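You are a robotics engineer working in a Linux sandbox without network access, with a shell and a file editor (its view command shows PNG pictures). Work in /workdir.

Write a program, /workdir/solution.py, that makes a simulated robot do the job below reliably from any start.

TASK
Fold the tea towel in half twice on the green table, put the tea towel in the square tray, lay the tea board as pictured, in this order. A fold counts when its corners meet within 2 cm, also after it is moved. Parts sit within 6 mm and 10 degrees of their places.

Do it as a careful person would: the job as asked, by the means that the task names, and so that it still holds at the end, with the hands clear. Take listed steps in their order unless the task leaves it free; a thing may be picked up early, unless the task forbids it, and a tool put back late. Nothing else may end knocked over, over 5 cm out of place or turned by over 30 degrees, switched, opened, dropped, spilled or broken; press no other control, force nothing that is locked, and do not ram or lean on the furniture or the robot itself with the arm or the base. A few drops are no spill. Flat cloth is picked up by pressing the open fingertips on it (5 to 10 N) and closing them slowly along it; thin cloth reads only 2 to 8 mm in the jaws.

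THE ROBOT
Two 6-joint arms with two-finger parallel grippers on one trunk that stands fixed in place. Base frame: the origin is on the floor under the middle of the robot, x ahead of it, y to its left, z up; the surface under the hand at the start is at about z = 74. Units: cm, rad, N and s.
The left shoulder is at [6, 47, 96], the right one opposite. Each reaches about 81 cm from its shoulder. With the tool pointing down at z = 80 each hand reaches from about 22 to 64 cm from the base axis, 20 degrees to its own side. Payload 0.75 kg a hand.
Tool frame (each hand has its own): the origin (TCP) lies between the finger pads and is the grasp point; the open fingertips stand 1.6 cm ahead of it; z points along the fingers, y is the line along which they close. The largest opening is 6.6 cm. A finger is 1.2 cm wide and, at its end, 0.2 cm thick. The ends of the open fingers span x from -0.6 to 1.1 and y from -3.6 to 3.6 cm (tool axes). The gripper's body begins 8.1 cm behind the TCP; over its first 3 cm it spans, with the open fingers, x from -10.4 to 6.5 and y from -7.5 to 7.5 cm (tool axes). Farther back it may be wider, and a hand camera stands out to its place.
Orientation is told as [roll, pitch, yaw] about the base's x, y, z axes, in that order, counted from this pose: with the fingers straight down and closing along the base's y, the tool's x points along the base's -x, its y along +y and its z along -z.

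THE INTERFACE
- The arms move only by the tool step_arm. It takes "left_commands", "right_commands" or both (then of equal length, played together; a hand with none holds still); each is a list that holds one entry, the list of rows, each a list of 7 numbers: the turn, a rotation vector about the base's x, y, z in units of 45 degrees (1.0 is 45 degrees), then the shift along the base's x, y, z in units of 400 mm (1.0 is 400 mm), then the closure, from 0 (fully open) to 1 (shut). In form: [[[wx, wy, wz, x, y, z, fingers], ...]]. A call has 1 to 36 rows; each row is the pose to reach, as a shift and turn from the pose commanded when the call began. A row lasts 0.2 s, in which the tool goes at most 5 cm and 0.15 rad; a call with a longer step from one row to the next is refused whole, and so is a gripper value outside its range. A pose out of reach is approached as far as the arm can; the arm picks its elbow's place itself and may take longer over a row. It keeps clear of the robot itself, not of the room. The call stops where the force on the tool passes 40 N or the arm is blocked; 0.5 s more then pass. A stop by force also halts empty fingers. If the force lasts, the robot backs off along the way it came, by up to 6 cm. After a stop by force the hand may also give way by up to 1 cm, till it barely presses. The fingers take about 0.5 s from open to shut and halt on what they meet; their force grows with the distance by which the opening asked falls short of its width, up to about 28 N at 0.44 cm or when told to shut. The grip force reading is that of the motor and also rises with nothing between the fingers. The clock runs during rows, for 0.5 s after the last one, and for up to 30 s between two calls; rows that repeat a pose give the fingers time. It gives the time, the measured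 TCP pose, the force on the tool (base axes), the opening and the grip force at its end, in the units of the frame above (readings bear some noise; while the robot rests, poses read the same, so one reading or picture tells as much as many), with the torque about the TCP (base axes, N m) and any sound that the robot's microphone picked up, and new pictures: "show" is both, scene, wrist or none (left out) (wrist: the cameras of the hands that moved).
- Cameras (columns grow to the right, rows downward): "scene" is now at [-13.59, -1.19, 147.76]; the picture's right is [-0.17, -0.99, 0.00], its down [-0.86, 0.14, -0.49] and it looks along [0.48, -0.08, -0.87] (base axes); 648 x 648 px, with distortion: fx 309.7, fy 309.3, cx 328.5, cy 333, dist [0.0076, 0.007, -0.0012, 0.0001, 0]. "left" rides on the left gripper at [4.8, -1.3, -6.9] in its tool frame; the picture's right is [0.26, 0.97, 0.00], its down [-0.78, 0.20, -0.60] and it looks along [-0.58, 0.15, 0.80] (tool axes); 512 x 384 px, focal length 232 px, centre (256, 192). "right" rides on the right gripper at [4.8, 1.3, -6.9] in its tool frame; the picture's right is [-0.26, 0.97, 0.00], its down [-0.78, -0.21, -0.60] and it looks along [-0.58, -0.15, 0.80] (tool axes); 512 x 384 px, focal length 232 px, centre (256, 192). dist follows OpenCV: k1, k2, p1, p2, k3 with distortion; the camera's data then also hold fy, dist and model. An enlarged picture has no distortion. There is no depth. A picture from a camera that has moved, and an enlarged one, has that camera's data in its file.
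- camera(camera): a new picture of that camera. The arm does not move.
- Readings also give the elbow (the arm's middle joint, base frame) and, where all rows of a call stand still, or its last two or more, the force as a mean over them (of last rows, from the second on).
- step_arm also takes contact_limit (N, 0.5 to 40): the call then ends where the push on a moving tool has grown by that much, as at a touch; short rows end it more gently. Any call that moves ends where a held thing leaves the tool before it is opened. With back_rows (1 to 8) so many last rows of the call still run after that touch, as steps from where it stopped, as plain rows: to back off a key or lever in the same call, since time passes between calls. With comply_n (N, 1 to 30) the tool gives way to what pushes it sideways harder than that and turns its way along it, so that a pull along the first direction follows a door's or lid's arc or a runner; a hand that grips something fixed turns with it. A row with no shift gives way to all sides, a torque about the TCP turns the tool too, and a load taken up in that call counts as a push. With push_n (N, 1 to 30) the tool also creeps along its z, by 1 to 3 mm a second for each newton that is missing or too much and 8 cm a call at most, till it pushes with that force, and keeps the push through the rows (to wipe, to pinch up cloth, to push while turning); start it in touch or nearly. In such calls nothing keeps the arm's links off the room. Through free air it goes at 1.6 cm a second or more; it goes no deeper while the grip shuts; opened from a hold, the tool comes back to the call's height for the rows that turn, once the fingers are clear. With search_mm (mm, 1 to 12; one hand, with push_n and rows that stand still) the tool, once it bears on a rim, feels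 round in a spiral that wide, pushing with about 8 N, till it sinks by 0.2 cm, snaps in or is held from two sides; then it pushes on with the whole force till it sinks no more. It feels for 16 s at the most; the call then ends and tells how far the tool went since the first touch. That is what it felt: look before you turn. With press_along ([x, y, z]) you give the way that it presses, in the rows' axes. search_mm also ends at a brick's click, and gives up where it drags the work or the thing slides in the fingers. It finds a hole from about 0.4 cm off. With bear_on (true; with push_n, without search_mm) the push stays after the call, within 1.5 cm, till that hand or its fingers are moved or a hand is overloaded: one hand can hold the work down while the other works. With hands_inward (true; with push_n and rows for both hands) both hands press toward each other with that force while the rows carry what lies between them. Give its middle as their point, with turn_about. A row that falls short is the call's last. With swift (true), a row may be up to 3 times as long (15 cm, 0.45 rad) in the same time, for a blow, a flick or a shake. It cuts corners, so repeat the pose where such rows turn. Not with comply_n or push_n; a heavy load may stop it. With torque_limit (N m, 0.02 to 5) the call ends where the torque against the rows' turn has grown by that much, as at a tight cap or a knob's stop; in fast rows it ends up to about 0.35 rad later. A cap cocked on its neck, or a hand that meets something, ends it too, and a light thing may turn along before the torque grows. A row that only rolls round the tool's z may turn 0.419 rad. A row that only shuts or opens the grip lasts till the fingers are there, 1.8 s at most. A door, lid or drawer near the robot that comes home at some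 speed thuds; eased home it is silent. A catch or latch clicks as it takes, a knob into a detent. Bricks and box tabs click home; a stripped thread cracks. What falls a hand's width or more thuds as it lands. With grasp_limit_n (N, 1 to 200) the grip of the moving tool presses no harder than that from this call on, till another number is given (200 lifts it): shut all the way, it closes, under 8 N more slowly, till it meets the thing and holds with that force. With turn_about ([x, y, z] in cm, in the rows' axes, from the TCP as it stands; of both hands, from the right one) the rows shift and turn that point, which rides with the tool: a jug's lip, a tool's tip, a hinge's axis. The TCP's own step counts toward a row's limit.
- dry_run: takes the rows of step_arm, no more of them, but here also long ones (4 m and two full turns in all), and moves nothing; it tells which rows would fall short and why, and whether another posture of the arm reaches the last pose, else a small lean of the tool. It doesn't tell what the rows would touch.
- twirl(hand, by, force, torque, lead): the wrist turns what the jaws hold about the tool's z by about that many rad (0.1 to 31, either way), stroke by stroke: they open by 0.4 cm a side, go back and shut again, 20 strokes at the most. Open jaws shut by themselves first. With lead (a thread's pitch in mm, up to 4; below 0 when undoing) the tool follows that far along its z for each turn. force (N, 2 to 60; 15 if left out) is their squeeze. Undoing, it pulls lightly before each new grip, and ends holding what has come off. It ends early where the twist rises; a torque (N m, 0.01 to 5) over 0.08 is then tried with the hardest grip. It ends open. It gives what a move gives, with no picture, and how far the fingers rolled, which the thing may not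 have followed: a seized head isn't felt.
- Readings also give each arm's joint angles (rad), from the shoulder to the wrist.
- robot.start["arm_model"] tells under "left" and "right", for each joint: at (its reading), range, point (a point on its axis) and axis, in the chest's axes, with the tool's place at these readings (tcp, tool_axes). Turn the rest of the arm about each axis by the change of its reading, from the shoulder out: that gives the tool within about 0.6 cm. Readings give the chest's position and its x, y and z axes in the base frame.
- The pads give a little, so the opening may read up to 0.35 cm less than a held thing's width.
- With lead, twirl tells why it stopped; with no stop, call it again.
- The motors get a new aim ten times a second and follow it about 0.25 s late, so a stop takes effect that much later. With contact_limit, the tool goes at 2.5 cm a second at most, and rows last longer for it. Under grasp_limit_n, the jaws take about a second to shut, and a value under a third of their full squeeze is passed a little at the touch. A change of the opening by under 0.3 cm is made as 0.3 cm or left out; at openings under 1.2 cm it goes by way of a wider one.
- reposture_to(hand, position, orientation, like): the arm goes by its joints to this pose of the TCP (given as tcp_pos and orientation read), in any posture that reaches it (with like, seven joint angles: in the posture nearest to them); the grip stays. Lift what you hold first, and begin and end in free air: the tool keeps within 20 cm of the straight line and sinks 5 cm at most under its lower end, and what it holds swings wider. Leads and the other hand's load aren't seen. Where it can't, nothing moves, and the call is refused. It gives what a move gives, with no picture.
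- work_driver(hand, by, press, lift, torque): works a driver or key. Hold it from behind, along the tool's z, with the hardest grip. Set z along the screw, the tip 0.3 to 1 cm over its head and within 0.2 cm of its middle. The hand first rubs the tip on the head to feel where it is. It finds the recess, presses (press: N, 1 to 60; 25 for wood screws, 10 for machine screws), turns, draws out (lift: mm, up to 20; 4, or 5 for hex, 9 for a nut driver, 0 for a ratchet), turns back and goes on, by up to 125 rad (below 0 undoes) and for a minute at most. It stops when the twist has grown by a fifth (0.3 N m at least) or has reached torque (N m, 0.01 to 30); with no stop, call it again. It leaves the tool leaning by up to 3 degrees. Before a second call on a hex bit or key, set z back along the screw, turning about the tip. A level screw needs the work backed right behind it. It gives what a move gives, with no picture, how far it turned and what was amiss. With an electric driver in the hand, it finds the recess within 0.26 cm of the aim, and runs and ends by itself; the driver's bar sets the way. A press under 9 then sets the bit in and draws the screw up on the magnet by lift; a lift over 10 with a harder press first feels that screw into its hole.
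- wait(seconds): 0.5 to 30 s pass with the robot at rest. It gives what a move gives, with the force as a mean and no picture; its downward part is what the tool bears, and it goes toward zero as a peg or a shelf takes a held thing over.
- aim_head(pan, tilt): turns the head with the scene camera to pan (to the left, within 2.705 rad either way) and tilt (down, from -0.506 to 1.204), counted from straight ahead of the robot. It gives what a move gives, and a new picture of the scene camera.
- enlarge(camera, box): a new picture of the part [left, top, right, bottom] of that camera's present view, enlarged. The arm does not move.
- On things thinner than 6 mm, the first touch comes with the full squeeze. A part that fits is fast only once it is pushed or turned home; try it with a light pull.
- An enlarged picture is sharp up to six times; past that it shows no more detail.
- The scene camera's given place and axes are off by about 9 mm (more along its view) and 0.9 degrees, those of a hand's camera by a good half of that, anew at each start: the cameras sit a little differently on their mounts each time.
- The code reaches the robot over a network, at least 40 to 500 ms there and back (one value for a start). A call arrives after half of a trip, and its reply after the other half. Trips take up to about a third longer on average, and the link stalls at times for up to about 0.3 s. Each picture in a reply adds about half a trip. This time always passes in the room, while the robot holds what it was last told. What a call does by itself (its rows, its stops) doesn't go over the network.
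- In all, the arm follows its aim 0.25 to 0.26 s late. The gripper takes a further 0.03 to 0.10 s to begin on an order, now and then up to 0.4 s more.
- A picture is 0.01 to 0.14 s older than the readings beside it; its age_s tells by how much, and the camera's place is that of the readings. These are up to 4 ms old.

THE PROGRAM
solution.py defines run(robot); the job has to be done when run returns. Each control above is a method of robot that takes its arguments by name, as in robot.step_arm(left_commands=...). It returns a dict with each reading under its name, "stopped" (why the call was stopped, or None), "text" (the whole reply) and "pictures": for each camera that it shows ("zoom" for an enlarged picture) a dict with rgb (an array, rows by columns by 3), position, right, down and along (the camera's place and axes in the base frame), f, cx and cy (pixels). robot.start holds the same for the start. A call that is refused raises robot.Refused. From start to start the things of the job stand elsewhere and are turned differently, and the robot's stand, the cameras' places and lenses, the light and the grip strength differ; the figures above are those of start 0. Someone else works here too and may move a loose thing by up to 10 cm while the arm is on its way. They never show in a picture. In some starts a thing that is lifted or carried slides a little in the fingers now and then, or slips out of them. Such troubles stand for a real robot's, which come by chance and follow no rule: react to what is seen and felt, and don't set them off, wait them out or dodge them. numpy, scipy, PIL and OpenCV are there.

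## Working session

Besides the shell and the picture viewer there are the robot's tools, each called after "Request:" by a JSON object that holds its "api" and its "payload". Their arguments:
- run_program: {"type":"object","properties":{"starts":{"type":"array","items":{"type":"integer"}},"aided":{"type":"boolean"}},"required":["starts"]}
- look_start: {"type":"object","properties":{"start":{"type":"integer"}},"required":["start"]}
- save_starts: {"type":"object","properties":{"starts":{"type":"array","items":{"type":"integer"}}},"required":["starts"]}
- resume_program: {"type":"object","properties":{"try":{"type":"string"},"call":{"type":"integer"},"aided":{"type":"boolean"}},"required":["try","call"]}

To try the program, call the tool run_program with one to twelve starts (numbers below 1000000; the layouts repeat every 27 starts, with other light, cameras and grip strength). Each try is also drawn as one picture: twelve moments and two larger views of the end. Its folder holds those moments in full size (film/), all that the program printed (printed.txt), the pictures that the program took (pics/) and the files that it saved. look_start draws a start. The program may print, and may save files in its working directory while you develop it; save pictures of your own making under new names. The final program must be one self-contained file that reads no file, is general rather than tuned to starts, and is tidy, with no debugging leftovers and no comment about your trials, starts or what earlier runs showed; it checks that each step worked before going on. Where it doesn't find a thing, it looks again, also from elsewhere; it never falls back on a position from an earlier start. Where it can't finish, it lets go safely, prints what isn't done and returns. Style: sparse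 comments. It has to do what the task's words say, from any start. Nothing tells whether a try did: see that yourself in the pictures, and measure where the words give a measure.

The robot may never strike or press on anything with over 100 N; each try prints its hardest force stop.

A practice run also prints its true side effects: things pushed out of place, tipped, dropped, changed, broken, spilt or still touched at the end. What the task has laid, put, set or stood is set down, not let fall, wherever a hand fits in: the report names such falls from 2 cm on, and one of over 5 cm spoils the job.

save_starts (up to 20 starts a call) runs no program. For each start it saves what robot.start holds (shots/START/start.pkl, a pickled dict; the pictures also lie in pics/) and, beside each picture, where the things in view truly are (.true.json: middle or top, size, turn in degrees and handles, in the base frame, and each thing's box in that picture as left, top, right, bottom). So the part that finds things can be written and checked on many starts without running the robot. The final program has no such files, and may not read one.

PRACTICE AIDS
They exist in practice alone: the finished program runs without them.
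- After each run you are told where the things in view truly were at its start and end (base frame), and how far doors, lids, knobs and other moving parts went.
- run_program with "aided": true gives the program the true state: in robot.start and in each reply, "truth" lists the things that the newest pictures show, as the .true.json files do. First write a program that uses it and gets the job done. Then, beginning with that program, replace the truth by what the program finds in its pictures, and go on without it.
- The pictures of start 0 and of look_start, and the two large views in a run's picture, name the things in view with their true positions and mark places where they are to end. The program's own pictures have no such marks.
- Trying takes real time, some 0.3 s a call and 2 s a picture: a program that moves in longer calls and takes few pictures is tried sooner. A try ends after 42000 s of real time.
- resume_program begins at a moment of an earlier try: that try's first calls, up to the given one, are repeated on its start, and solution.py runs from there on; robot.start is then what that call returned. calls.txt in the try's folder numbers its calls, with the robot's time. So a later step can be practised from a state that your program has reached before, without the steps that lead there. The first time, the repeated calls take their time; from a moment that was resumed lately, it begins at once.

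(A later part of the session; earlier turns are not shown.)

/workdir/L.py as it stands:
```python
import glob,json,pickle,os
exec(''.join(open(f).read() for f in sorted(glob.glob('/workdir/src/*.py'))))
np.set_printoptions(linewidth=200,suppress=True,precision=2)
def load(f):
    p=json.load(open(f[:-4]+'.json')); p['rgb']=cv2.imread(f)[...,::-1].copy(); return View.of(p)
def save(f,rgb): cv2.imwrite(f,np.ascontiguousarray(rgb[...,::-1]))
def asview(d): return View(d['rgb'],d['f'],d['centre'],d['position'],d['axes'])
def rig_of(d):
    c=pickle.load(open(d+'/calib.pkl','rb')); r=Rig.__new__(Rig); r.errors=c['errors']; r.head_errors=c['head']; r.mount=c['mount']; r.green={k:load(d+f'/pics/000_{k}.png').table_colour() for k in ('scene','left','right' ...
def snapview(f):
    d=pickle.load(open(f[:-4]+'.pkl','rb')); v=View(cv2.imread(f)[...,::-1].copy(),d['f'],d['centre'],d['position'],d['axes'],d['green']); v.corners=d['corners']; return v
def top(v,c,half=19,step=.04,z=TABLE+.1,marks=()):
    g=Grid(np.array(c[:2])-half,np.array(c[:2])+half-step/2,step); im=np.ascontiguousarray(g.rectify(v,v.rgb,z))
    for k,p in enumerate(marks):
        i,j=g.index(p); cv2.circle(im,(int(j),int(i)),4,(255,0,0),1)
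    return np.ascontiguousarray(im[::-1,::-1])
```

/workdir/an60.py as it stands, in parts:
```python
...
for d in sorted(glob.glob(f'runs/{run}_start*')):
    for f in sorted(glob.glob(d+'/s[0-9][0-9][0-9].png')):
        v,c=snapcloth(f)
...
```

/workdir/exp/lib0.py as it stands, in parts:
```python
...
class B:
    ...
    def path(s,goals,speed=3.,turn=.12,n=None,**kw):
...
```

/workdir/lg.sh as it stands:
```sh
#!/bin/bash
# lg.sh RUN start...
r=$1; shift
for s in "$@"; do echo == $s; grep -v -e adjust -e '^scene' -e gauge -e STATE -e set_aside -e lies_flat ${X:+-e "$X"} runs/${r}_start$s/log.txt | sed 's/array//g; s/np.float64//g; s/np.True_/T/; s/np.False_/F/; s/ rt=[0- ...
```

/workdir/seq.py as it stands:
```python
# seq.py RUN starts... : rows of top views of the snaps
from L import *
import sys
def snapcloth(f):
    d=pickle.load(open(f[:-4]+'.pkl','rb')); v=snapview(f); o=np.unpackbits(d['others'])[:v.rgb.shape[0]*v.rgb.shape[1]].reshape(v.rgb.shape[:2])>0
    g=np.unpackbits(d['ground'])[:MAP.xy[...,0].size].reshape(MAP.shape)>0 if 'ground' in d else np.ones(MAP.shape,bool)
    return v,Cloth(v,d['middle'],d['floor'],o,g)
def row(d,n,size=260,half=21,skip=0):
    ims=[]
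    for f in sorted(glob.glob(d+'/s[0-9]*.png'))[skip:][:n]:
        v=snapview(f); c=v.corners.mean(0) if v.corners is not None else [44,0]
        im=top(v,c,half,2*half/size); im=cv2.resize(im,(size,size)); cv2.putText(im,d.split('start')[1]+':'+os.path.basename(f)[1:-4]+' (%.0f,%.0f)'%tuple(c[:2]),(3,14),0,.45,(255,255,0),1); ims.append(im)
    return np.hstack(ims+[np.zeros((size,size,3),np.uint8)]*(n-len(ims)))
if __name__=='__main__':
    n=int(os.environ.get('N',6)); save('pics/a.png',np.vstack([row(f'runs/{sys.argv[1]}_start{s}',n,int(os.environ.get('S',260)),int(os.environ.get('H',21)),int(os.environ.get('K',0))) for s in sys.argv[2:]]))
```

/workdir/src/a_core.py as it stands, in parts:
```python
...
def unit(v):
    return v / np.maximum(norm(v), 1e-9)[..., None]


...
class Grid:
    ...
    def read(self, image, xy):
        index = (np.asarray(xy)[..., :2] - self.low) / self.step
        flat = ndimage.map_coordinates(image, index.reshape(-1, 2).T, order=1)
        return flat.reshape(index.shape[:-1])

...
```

View /workdir/pics/a.png

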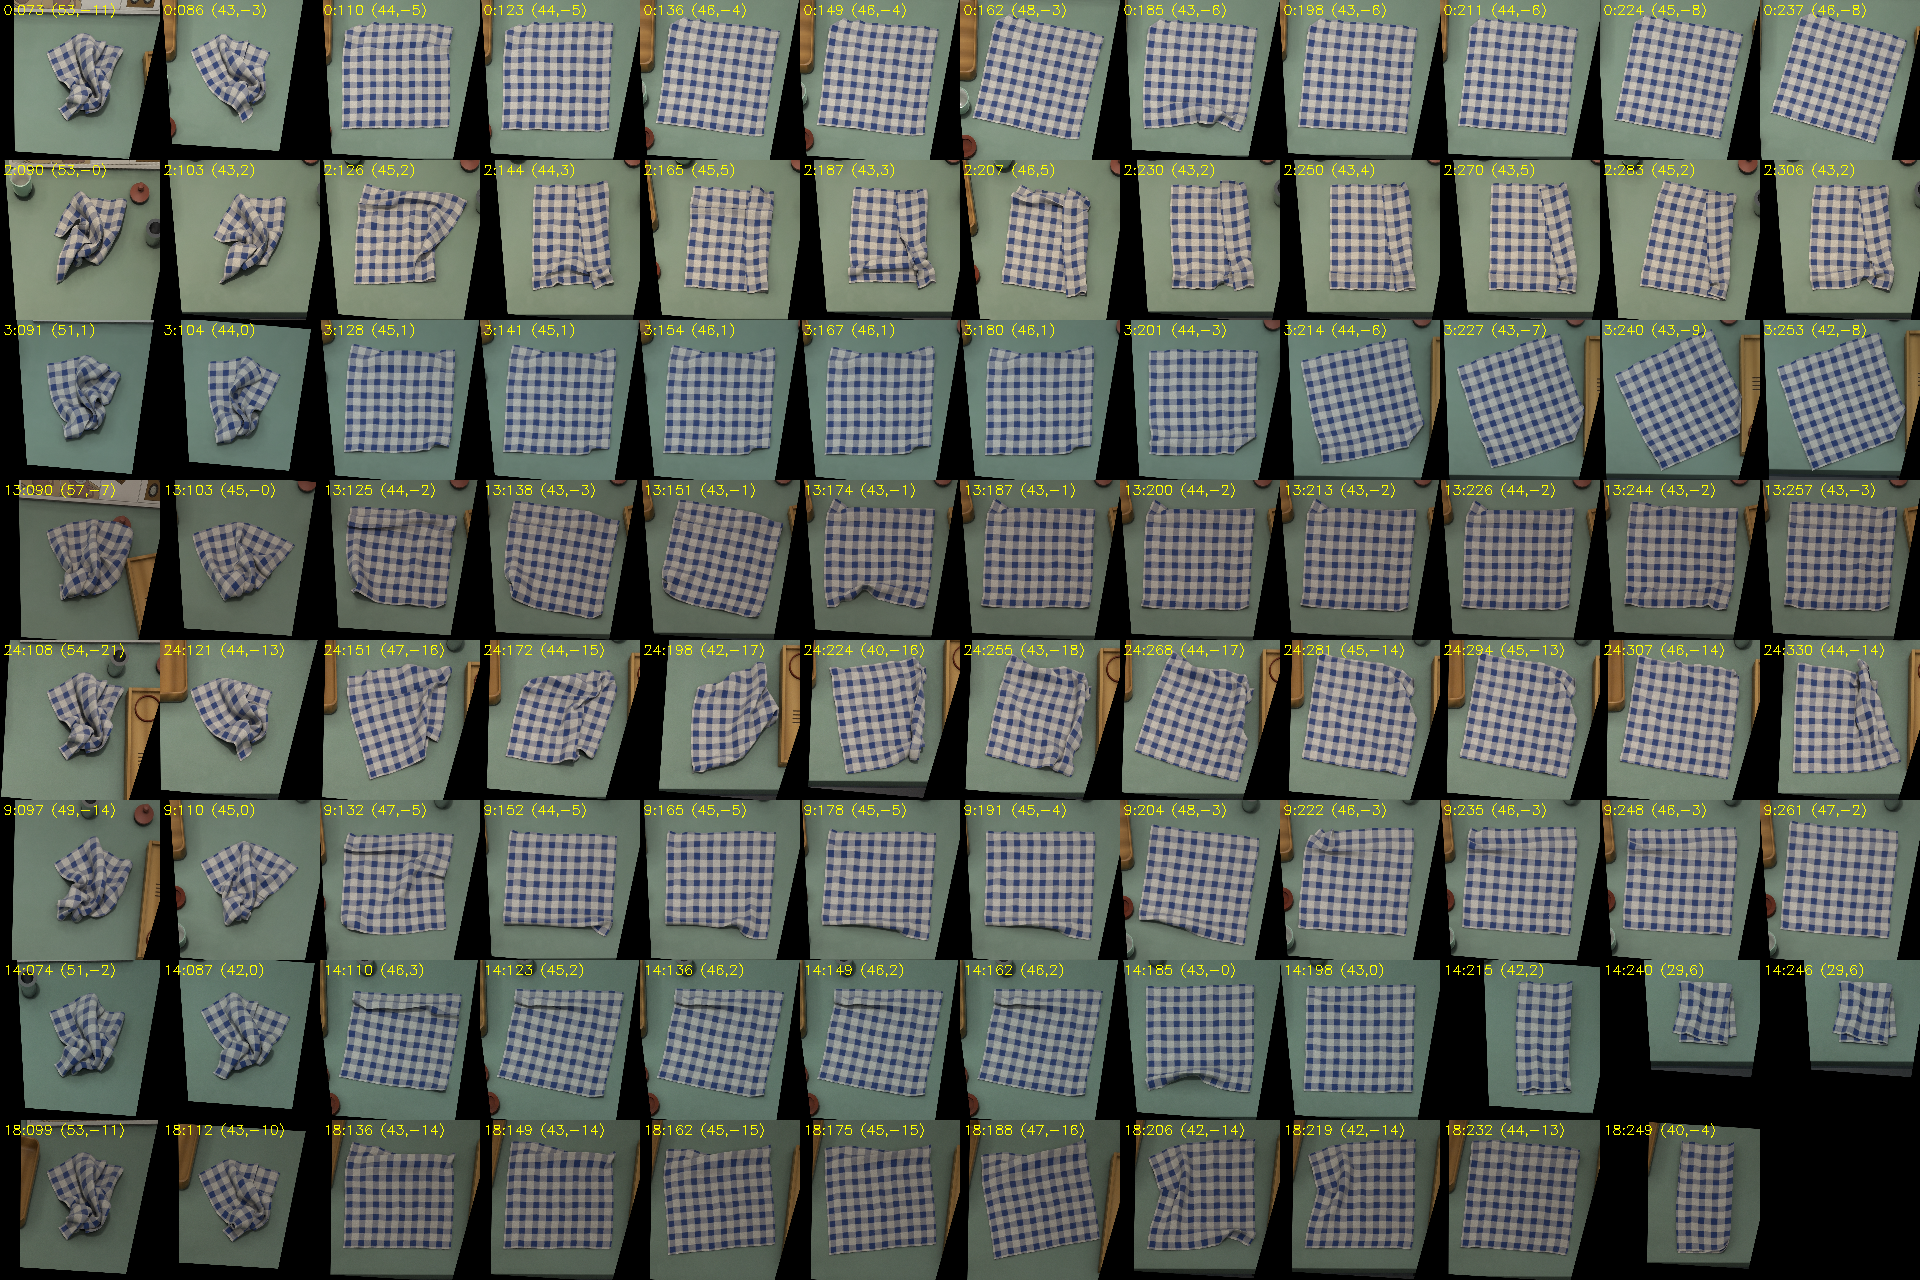

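```bash
cd /workdir && W=230 X='pinch True\|plan \|unpinch\|fetch' ./lg.sh 068 14 | sed -n 3,40p; python3 - <<'EOF'
exec(open('/workdir/seq.py').read().split("if __name__")[0])
rows=[]
for s,first in ((4,None),(7,None),(9,None),(14,None),(21,None),(17,None),(18,None)):
    d=f'runs/068_start{s}'; fs=sorted(glob.glob(d+'/s[0-9][0-9][0-9].png'))
    # index of last flat
    idx=[i for i,f in enumerate(fs) if np.sort(cdist(snapview(f).corners,snapview(f).corners)[np.triu_indices(4,1)])[0]>20][-1]
    ims=[]
    for f in fs[idx:idx+3]:
        v=snapview(f); c=v.corners; m=(c[:,:2].mean(0)); k=len(ims)
        m=m+([0,0],[0,-7],[7,-7])[k]
        im=top(v,m,18,36/330,marks=c); im=cv2.resize(im,(330,330)); cv2.putText(im,f'{s}:'+os.path.basename(f)[1:-4],(3,14),0,.5,(255,255,0),1); ims.append(im)
    rows.append(np.vstack(ims+[np.zeros((330,330,3),np.uint8)]*(3-len(ims))))
save('pics/a.png',np.hstack(rows[:6]))
EOF
```

```text
#74 t=108.4 SNAP [[44.7, 4.6, 0.1], [45.7, -7.2, 0.1], [57.1, -11.9, 0.1], [58.5, 6.1, 0.1]] top 79.5
 flaws (([-17.7 , -0.89, -2.12, -12.3 ]), (5.538035137092929), (12.508062917070013)) corners [[43.0, 1.2], [44.0, -9.6], [70.4, -18.0], [58.6, 5.6]]
#87 t=128.3 SNAP [[32.7, 7.4, 0.1], [37.7, -3.9, 0.1], [47.6, -12.9, 0.1], [49.0, 10.8, 0.1]] top 78.9
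 flaws (([ -1.04, -6.1 , -10.97, -3.12]), (8.356988385717822), (15.74563743283109)) corners [[40.7, 24.0], [28.9, -0.8], [47.2, -13.6], [54.2, 2.5]]
#95-100 t=153.8 stretch -> 19.71
#110 t=170.8 SNAP [[35.6, 18.4, 0.2], [31.6, -9.4, 1.3], [57.4, -13.7, 0.1], [58.1, 14.7, 0.1]] top 76.2
 flaws (([-0.35, -2.22, 0.17, -5.75]), (0.5578226134074592), (0.8232815111700649)) corners [[35.4, 18.0], [31.7, -9.9], [57.6, -14.3], [57.8, 14.3]]
 slide [('left', ([34.03, -7.93]), (0.38), ([-2.69, 0.48])), ('right', ([ 56.08, -11.83]), (0.38), ([ 2.69, -0.48]))]
#111-118 t=189.4 smooth -> True
#123 t=190.4 SNAP [[35.4, 18.8, 0.2], [30.1, -9.1, 0.9], [57.7, -14.3, 0.1], [58.5, 14.2, 0.1]] top 75.8
 flaws (([-0.83, 0.75, 0.22, -4.93]), (0.753151508944114), (0.9742777667878512)) corners [[35.3, 18.3], [29.6, -8.8], [58.2, -15.0], [58.4, 13.7]]
 slide [('left', ([32.44, -7.69]), (0.38), ([-1.66, 0.34])), ('right', ([ 56.3, -12.6]), (0.38), ([ 1.66, -0.34]))]
#124-131 t=208.2 smooth -> True
#136 t=209.2 SNAP [[35.4, 18.8, 0.2], [30.6, -9.3, 0.9], [57.9, -14.4, 0.1], [58.8, 14.2, 0.1]] top 75.9
 flaws (([-0.85, 0.76, 0.06, -4.58]), (0.8273407934197671), (1.0986505589564493)) corners [[35.3, 18.2], [29.9, -8.9], [58.6, -14.8], [58.8, 13.7]]
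 slide [('left', ([32.92, -7.93]), (0.38), ([-1.81, 0.37])), ('right', ([ 56.52, -12.73]), (0.38), ([ 1.81, -0.37]))]
#137-144 t=227.2 smooth -> True
#149 t=228.2 SNAP [[35.2, 18.6, 0.1], [30.8, -9.5, 0.8], [58.2, -14.3, 0.1], [58.8, 14.2, 0.1]] top 75.9
 flaws (([-0.81, 0.74, -0.12, -4.33]), (0.7764316510688738), (1.0379018176553745)) corners [[35.1, 18.1], [30.2, -9.1], [58.9, -14.7], [58.8, 13.7]]
 slide [('left', ([33.07, -8.07]), (0.38), ([-1.74, 0.33])), ('right', ([ 56.88, -12.56]), (0.38), ([ 1.74, -0.33]))]
#150-157 t=245.7 smooth -> True
#162 t=246.7 SNAP [[35.1, 18.5, 0.2], [31.0, -9.7, 0.8], [58.5, -14.3, 0.1], [58.8, 14.3, 0.1]] top 75.9
 flaws (([-0.74, 0.67, -0.16, -4.2 ]), (0.7540291440348609), (1.0239546062154368)) corners [[35.0, 18.1], [30.3, -9.3], [59.0, -14.6], [58.9, 13.7]]
#185 t=295.8 SNAP [[29.7, 13.1, 0.1], [29.4, -13.4, 0.4], [57.7, -14.5, 0.1], [57.1, 13.9, 0.2]] top 76.9
 flaws (([-0.24, 0.26, 0.04, -4.89]), (3.2002608298833035), (1.07047534753003)) corners [[33.4, 13.7], [29.3, -14.3], [58.0, -14.5], [57.0, 14.0]]
 slide [('left', ([31.69, 11.6 ]), (0.21), ([0.03, 2.25])), ('right', ([ 31.33, -11.85]), (0.21), ([-0.03, -2.25]))]
#186-193 t=312.2 smooth -> True
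#198 t=313.3 SNAP [[29.6, 14.7, 0.1], [29.4, -13.8, 0.4], [57.6, -14.6, 0.1], [57.3, 13.9, 0.2]] top 75.1
 flaws (([-0.09, 0.11, -0.06, -1.19]), (0.3979553218157415), (0.44918884536854814)) corners [[29.9, 14.5], [29.3, -13.9], [57.9, -14.5], [57.2, 13.9]]
white near 0.9999999999997762 ([([43.88, 14.2 ]), ([ 43.44, -14.2 ])], ([ 0., -1.]))
 halving right 1.1023087231417916
#199-210 t=350.6 fold_once (right,left) -> True
#215 t=351.7 SNAP [[27.4, 1.1, 0.1], [56.1, 1.6, 0.1], [57.3, 2.0, 0.1], [28.5, 2.3, 0.4]] top 75.4
 flaws (([-14.79, -0.2 , -13.78, 1.54]), (1.1763880616075408), (1.375308637411894)) corners [[27.5, 2.7], [28.4, -11.0], [56.7, -12.0], [57.6, 2.7]]
 flaws (([-0.54, -0.2 , 0.47, 1.54]), (1.1763880616075408), (1.375308637411894)) corners [[27.5, 2.7], [28.4, -11.0], [56.7, -12.0], [57.6, 2.7]]
white near 0.9945565295098904 ([([43.02, 2.8 ]), ([ 42.75, -11.41])], ([-0., -1.]))
 [call 228 stopped] stopped in row 4 (left hand): the held thing left the tool; the commanded pose is now the 
#216-235 t=402.8 fold_again -> True
```

View /workdir/pics/a.png

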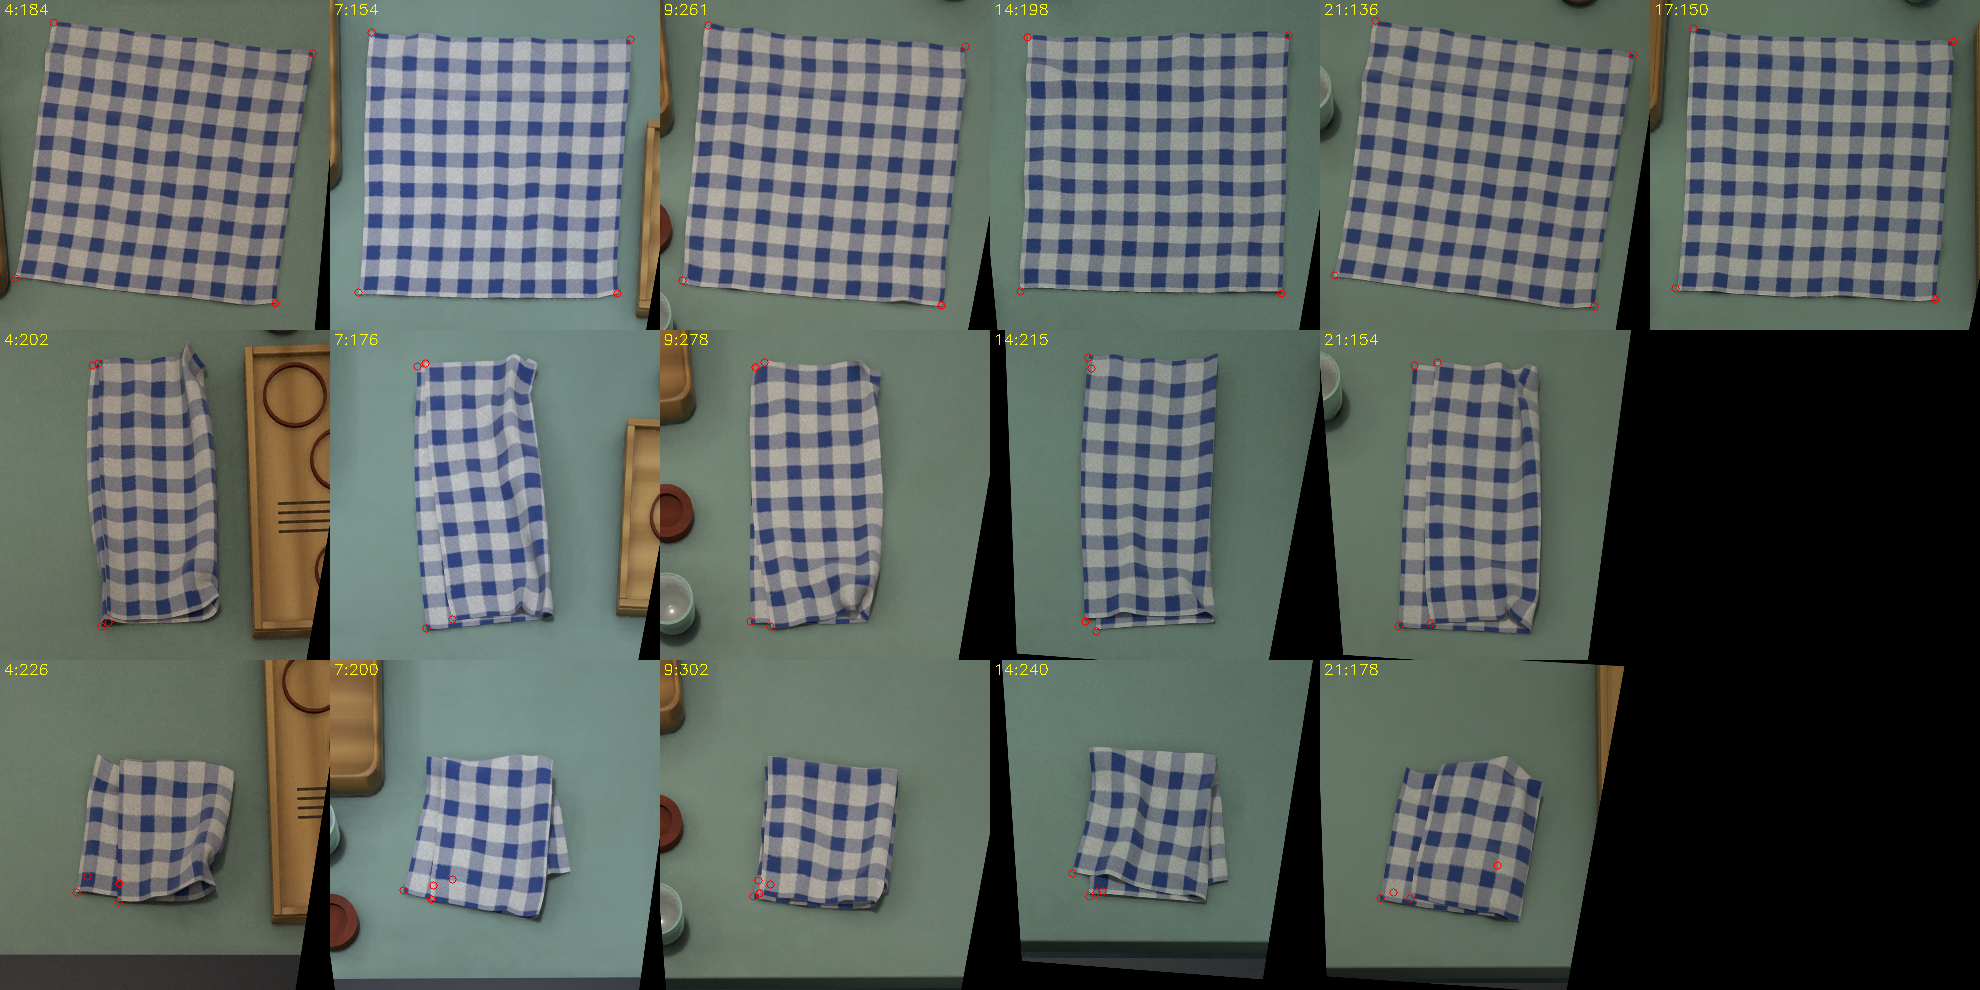

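```bash
cd /workdir && for s in 4 7 9 14 21 17 18; do echo == $s; awk '/white near/{f=1} f' runs/068_start$s/log.txt | grep -e pinch -e stopped -e fold_ -e 'white near' -e put_down| sed 's/array//g; s/np.float64//g; s/np.True_/T/; s/ rt=[0-9]*//; s/  */ /g; s/[()]//g' | cut -c1-220 | head -12; done; grep -h "SNAP" runs/054_start14/log.txt runs/055_start14/log.txt | cut -c1-200
```

```text
== 4
white near 0.999999999999757 [[48.38, 23.89], [44.92, -4.22]], [-0.12, -0.99]
#190 t=335.6 pinch True ['left', [48.74, 21.94], -97, 0, 'tip-aim', [-0.51, 0.08, 0.14], 0.18, 'right', [45.74, -2.41], -97, -22, 'tip-aim', [-0.35, -0.13, 0.51], 0.18]
#185-197 t=356.7 fold_once right,left -> True
white near 0.936073662095531 [[41.5, 7.1], [41.6, -7. ]], [ 0.04, -1. ]
#208 t=375.0 pinch True ['right', [41.46, -3.9 ], 92, 32, 'tip-aim', [-0.31, -0.15, 0.49], 0.18]
#215 t=393.1 pinch True ['left', [41.6 , 4.61], -88, 41, 'tip-aim', [ 0.1 , -0.07, 0.47], 0.29]
#203-221 t=409.3 fold_again -> True
#232 t=425.8 pinch True ['left', [41.07, 1.73], -92, 12, 'tip-aim', [0.02, 0.02, 0.48], 0.58]
== 7
white near 0.999999999999515 [[45. , 13.8], [ 44.43, -14.34]], [-0.02, -1. ]
#165 t=258.9 pinch True ['left', [44.37, 11.91], 89, 0, 'tip-aim', [0.07, 0.01, 0.09], 0.89, 'right', [ 43.86, -12.43], 89, 0, 'tip-aim', [0.03, 0.21, 0.29], 0.46]
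#155-171 t=276.9 fold_once left,right -> True
white near -0.9718508939767398 [[41.49, 6.1 ], [43.83, -7.61]], [ 0.07, -1. ]
#182 t=291.6 pinch True ['right', [43.61, -4.51], 94, 32, 'tip-aim', [-0.05, 0.17, 0.56], 0.2]
#189 t=308.2 pinch True ['left', [41.67, 3.61], -86, 41, 'tip-aim', [ 0.06, -0.06, 0.4 ], 0.73]
#177-195 t=323.2 fold_again -> True
#206 t=337.4 pinch True ['left', [42.52, 3.77], -101, 12, 'tip-aim', [-0.41, 0.16, 0.31], 0.92]
 [call 222 stopped] stopped in row 3 left hand: the held thing left the tool; the commanded pose is now the 
== 9
white near 0.999999999999019 [[48.32, 11.8 ], [ 45.87, -16.59]], [-0.07, -1. ]
#267 t=489.8 pinch True ['left', [47.58, 9.94], 86, 0, 'tip-aim', [-0.27, 0.39, 0.08], 0.45, 'right', [ 45.41, -14.66], 86, 0, 'tip-aim', [ 0.06, -0.03, 0.23], 0.28]
#262-273 t=509.4 fold_once left,right -> True
white near -0.9986740418551231 [[41.89, 7.9 ], [42.32, -6.43]], [ 0.03, -1. ]
#284 t=531.7 pinch True ['right', [42.21, -3.33], 92, 32, 'tip-aim', [-0.24, -0.15, 0.53], 0.56]
#291 t=546.2 pinch True ['left', [41.97, 5.4 ], -88, 41, 'tip-aim', [0.06, 0.09, 0.4 ], 0.36]
#279-297 t=563.5 fold_again -> True
#308 t=583.7 pinch True ['left', [44.1 , -2.05], -95, 30, 'tip-aim', [ 0.09, -0.14, 0.43], 0.78]
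 [call 323 stopped] stopped in row 6 left hand: the held thing left the tool; the commanded pose is now the 
== 14
white near 0.9999999999997762 [[43.88, 14.2 ], [ 43.44, -14.2 ]], [ 0., -1.]
#204 t=331.2 pinch True ['left', [44.49, 12.3 ], -90, 0, 'tip-aim', [-0.05, -0.19, 0.06], 0.14, 'right', [ 44.03, -12.3 ], -90, 0, 'tip-aim', [-0.29, -0.27, 0.2 ], 0.29]
#199-210 t=350.6 fold_once right,left -> True
white near 0.9945565295098904 [[43.02, 2.8 ], [ 42.75, -11.41]], [-0., -1.]
#221 t=370.9 pinch True ['right', [42.75, -8.31], 90, 32, 'tip-aim', [-0.08, -0.28, 0.45], 0.52]
 [call 228 stopped] stopped in row 4 left hand: the held thing left the tool; the commanded pose is now the 
#229 t=386.7 pinch True ['left', [43.01, 0.3 ], -90, 41, 'tip-aim', [-0.25, -0.21, 0.18], 0.4]
#216-235 t=402.8 fold_again -> True
#252 t=426.6 pinch True ['left', [40.93, -1.57], -95, 22, 'tip-aim', [-0.44, 0.04, 0.32], 0.85]
== 21
white near 0.9999999999996333 [[48.95, 12.16], [ 45.15, -15.9 ]], [-0.13, -0.99]
 [call 142 stopped] stopped in row 3 left hand: the held thing left the tool; the commanded pose is now the 
#143 t=230.6 pinch True ['left', [48.11, 10.35], 82, 0, 'tip-aim', [ 0.09, -0.24, 0.09], 0.18, 'right', [ 44.8 , -13.94], 82, 0, 'tip-aim', [0.05, 0.09, 0.21], 0.62]
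#137-149 t=248.9 fold_once left,right -> True
white near -0.9715193238140647 [[43.04, 7.73], [42.76, -7.1 ]], [-0.05, -1. ]
#160 t=269.9 pinch True ['right', [42.92, -4.01], 87, 32, 'tip-aim', [0.11, 0.18, 0.49], 0.6]
#167 t=283.5 pinch True ['left', [42.91, 5.24], -93, 41, 'tip-aim', [ 0.01, -0.12, 0.38], 0.8]
#155-173 t=299.1 fold_again -> True
#206 t=349.6 pinch True ['left', [42.41, -6.97], -98, 36, 'tip-aim', [-0.34, 0.06, 0.46], 0.88]
 [call 223 stopped] stopped in row 3 left hand: the held thing left the tool; the commanded pose is now the 
== 17
white near 0.9999999999990569 [[45.22, 8.3 ], [ 44.17, -19.98]], [-0.03, -1. ]
#156 t=245.4 pinch True ['left', [44.56, 6.42], 88, 0, 'tip-aim', [0.03, 0.04, 0.12], 0.71, 'right', [ 43.63, -18.06], 88, 0, 'tip-aim', [ 0.04, -0.12, 0.24], 0.21]
 [call 159 stopped] stopped in row 17 left hand: the held thing left the tool; the commanded pose is now the
#159-163 t=264.6 put_down -> None
#151-163 t=264.6 fold_once left,right -> False
== 18
white near 0.9999999999807556 [[45.54, 0.7 ], [ 43.15, -27.64]], [-0.08, -1. ]
#238 t=420.4 pinch True ['left', [45.98, -1.24], -95, 30, 'tip-aim', [-0.18, 0.05, 0.28], 0.19, 'right', [ 43.91, -25.8 ], -95, 0, 'tip-aim', [-0.39, -0.22, 0.22], 0.24]
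#233-244 t=440.7 fold_once right,left -> True
white near 0.9980225176562062 [[40.75, -3.6 ], [ 40.5, -18.1]], [-0.05, -1. ]
#255 t=459.0 pinch True ['right', [ 40.66, -15.01], 87, 32, 'tip-aim', [0.12, 0.12, 0.5 ], 0.26]
#273 t=491.4 pinch False ['left', [40.62, -6.1 ], -93, 41, 'tip-aim', [-0.32, 0.87, 2.07], 6.1]
#273-277 t=499.8 put_down -> None
#250-277 t=499.8 fold_again -> False
#167 t=309.9 rt=3 SNAP [[26.4, 6.2, 0.1], [55.0, 6.0, 0.1], [55.0, 6.4, 0.2], [26.5, 6.3, 0.2]] top 75.0
#180 t=343.9 rt=202 SNAP shut [[29.9, 5.3, 74.1], [52.5, 4.5, 74.1], [52.3, 4.8, 74.1], [30.3, 5.4, 74.2]] open 0.4 top 79.4 jaws [0.74, 0.34]
#183 t=349.3 rt=231 SNAP w [[27.4, 5.8, 76.5], [28.8, 5.6, 76.7], [29.3, 6.0, 77.1], [27.1, 5.4, 77.0]] open 0.07 top 91.1 jaws [0.41, 0.34]
#185 t=352.2 rt=248 SNAP w [[29.0, 6.1, 74.1], [30.6, 5.3, 74.4], [31.0, 6.3, 74.1], [29.5, 6.1, 74.4]] open 0.21 top 82.3 jaws [0.41, 0.32]
#187 t=354.0 rt=261 SNAP w [[30.8, 6.8, 74.1], [31.4, 5.7, 74.2], [31.9, 6.6, 74.1], [31.3, 6.7, 74.4]] open 0.24 top 77.6 jaws [0.41, 0.32]
#191 t=361.1 rt=274 SNAP [[30.6, 6.8, 0.1], [31.3, 5.7, 0.1], [31.8, 6.5, 0.1], [31.1, 6.6, 0.4]] top 76.1
#198 t=377.6 rt=327 SNAP shut [[32.8, 7.0, 74.1], [33.3, 5.9, 74.1], [33.9, 6.7, 74.1], [34.1, 6.8, 74.6]] open 0.24 top 77.1 jaws [0.76, 6.61]
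#201 t=382.5 rt=353 SNAP d [[38.0, 8.3, 74.4], [38.7, 7.7, 74.2], [38.6, 8.7, 74.1], [39.2, 9.6, 74.6]] open 0.24 top 79.3 jaws [0.31, 6.61]
#203 t=385.7 rt=374 SNAP d [[45.2, 17.9, 74.8], [46.1, 17.8, 74.3], [45.7, 18.0, 74.1], [45.6, 19.4, 76.2]] open 0.22 top 82.5 jaws [0.31, 6.61]
#205 t=388.5 rt=394 SNAP d [[48.5, 28.1, 74.9], [49.3, 27.8, 74.8], [49.2, 27.4, 74.6], [48.4, 30.3, 75.0]] open 0.25 top 78.4 jaws [0.31, 6.61]
#209 t=393.9 rt=409 SNAP tray [[48.5, 28.0, 74.9], [49.3, 27.8, 74.8], [49.2, 27.3, 74.6], [48.3, 30.2, 75.1]] open 0.27 top 77.1 jaws [6.55, 6.61]
#167 t=309.9 rt=3 SNAP [[26.4, 6.2, 0.1], [55.0, 6.0, 0.1], [55.0, 6.4, 0.2], [26.5, 6.3, 0.2]] top 75.0
#180 t=343.5 rt=244 SNAP shut [[30.3, 5.5, 74.1], [52.2, 4.5, 74.1], [52.1, 4.9, 74.2], [30.7, 5.6, 74.2]] open 0.4 top 79.3 jaws [0.79, 0.52]
#183 t=348.8 rt=297 SNAP w [[27.3, 5.7, 76.5], [29.1, 5.7, 76.9], [29.8, 6.1, 77.4], [26.3, 6.3, 78.4]] open 0.08 top 91.4 jaws [0.4, 0.52]
#185 t=351.8 rt=324 SNAP w [[29.5, 6.5, 74.1], [31.1, 6.2, 74.2], [32.2, 6.8, 74.1], [31.4, 7.3, 74.4]] open 0.21 top 82.2 jaws [0.38, 0.49]
#187 t=353.4 rt=338 SNAP w [[30.8, 6.9, 74.6], [31.6, 6.3, 74.4], [32.6, 6.9, 74.1], [32.8, 7.5, 74.6]] open 0.24 top 77.7 jaws [0.4, 0.49]
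#191 t=360.5 rt=363 SNAP [[30.7, 6.9, 0.6], [31.5, 6.3, 0.4], [32.5, 6.8, 0.1], [32.4, 7.5, 0.7]] top 76.0
#198 t=372.1 rt=404 SNAP shut [[32.9, 7.0, 74.7], [33.5, 6.4, 74.4], [34.4, 6.8, 74.1], [35.5, 7.4, 74.4]] open 0.24 top 77.1 jaws [0.31, 6.37]
#201 t=376.8 rt=440 SNAP d [[39.1, 7.0, 74.7], [39.9, 7.2, 74.4], [40.0, 8.2, 74.1], [40.1, 9.4, 74.2]] open 0.22 top 79.6 jaws [0.31, 6.37]
#203 t=380.0 rt=465 SNAP d [[47.4, 16.4, 74.1], [47.9, 16.9, 74.2], [47.7, 17.6, 74.1], [47.0, 18.7, 75.1]] open 0.2 top 82.3 jaws [0.31, 6.37]
#205 t=383.1 rt=489 SNAP d [[49.4, 27.4, 75.1], [49.9, 27.7, 74.9], [49.8, 27.7, 74.6], [48.8, 29.7, 74.7]] open 0.24 top 78.1 jaws [0.31, 6.37]
#209 t=388.5 rt=508 SNAP tray [[49.4, 27.3, 75.1], [49.9, 27.6, 74.9], [49.8, 27.6, 74.6], [48.7, 29.6, 74.8]] open 0.26 top 77.1 jaws [6.61, 6.37]
```

```bash
cd /workdir && python3 - <<'EOF'
exec(open('/workdir/seq.py').read().split("if __name__")[0])
ims=[]
for s,n,k in ((0,110,3),(0,123,3),(0,237,3),(3,128,1),(3,180,1),(3,253,1),(13,125,0),(13,174,3),(13,257,0),(9,152,0),(18,136,3),(24,307,2)):
    v=snapview(f'runs/068_start{s}/s{n:03d}.png'); c=v.corners
    d=c[:,:2]-c[:,:2].mean(0); want={0:(-1,1),1:(-1,-1),2:(1,-1),3:(1,1)}[k]; j=np.argmax(d@want)
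    im=top(v,c[j],6,12/320,marks=c); im=cv2.resize(im,(320,320)); cv2.putText(im,f'{s}:{n} z{c[j,2]-74:.1f}',(3,14),0,.5,(255,255,0),1); ims.append(im)
save('pics/a.png',np.vstack([np.hstack(ims[:6]),np.hstack(ims[6:])]))
EOF
```

```text
(no output)
```

View /workdir/pics/a.png

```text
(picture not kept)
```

```bash
cd /workdir
python3 - <<'EOF'
exec(open('/workdir/seq.py').read().split("if __name__")[0])
def shear(c):
    c=c[:,:2]; u=unit(c[2]+c[3]-c[0]-c[1]); v=unit(c[1]+c[2]-c[0]-c[3]); return round(float(u@v)*28.5,2)
for d in sorted(glob.glob('runs/068_start*'))+['runs/061_start7','runs/062_start7']:
    out=[]
    for f in sorted(glob.glob(d+'/s[0-9][0-9][0-9].png')):
        c=pickle.load(open(f[:-4]+'.pkl','rb'))['corners']; D=np.sort(cdist(c,c)[np.triu_indices(4,1)])
        if D[0]>26: out.append(f'{f[-7:-4]}:{shear(c)}')
        elif D[1]<5 and D[2]>20:
            ax=unit(c[np.argmax(c[:,0]),:2]-c[np.argmin(c[:,0]),:2]); 
            out.append('strip '+' '.join(f'c{i}-c{j} {np.round(c[i,:2]-c[j,:2],1)}' for i,j in ((3,0),(2,1))))
    print(d[5:],*out)
EOF
grep -h -e SNAP -e pull runs/061_start7/log.txt runs/062_start7/log.txt | cut -c1-170
```

```text
068_start0 198:3.01 211:2.74 224:2.92 237:2.51
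068_start13
068_start14 185:0.31 198:0.87 strip c3-c0 [1.1 1.2] c2-c1 [1.2 0.4]
068_start17 124:2.4 137:1.23 150:0.66
068_start18 232:0.98 strip c3-c0 [0.5 0.3] c2-c1 [0.8 0.2]
068_start2
068_start21 136:0.94 strip c3-c0 [-0.3  2.5] c2-c1 [-0.3  3.5]
068_start24
068_start3
068_start4 158:1.11 171:1.64 184:1.09 strip c3-c0 [ 0.5 -0.7] c2-c1 [ 0.2 -0.7]
068_start7 141:1.22 154:1.02 strip c3-c0 [-0.4  0.9] c2-c1 [-0.9  2.8]
068_start9 261:0.27 strip c3-c0 [ 0.6 -1. ] c2-c1 [0.6 2.2]
061_start7
062_start7 132:0.8 140:-1.22 148:1.05
#120 t=178.2 rt=913 SNAP a [[32.3, 14.0, 74.2], [34.4, -14.2, 74.2], [56.9, -14.0, 74.1], [57.4, 13.2, 74.1]] open 0.82 top 77.0 jaws [0.2, 0.17]
#122 t=179.8 rt=928 SNAP b [[32.3, 13.9, 74.2], [34.6, -14.3, 74.2], [57.1, -13.9, 74.1], [57.1, 13.8, 74.1]] open 0.84 top 76.8 jaws [0.2, 0.17]
#124 t=182.3 rt=957 SNAP c [[32.4, 13.4, 74.2], [35.4, -14.7, 74.2], [60.7, -13.2, 74.1], [60.9, 14.0, 74.1]] open 0.92 top 75.5 jaws [3.89, 3.83]
#126 t=184.1 rt=978 SNAP d [[33.3, 13.1, 74.2], [36.0, -15.0, 74.2], [61.4, -13.6, 74.1], [61.9, 14.4, 74.1]] open 0.93 top 75.4 jaws [3.89, 3.83]
#129 t=190.2 rt=1021 SNAP e [[33.5, 13.0, 74.2], [36.0, -15.0, 74.2], [61.1, -14.1, 74.1], [61.8, 14.4, 74.1]] open 0.93 top 75.5 jaws [6.53, 6.4]
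#124 t=186.9 rt=132 SNAP [[32.3, 13.7, 0.2], [34.4, -14.4, 0.2], [59.2, -14.0, 0.1], [59.8, 14.3, 0.1]] top 75.5
#124-131 t=202.0 rt=226 pull_apart {'left': Grip(xy=array([ 35.74, -12.55]), yaw=np.float64(-1. 3.21 -> None
#132 t=202.0 rt=228 SNAP [[31.5, 14.0, 0.2], [32.5, -14.3, 0.2], [60.5, -14.2, 0.1], [59.6, 14.2, 0.1]] top 74.6
#132-139 t=215.2 rt=275 pull_apart {'left': Grip(xy=array([57.87, 12.52]), yaw=np.float64(0.213 1.87 -> None
#140 t=215.2 rt=277 SNAP [[32.6, 14.1, 0.2], [32.4, -14.2, 0.2], [60.2, -13.4, 0.1], [60.7, 15.0, 0.1]] top 74.7
#140-147 t=229.4 rt=337 pull_apart {'left': Grip(xy=array([34.1, 12.2]), yaw=np.float64(-0.8915 2.07 -> None
#148 t=229.4 rt=339 SNAP [[32.5, 14.3, 0.2], [32.9, -14.1, 0.2], [61.4, -14.8, 0.1], [60.9, 13.8, 0.1]] top 75.0
```

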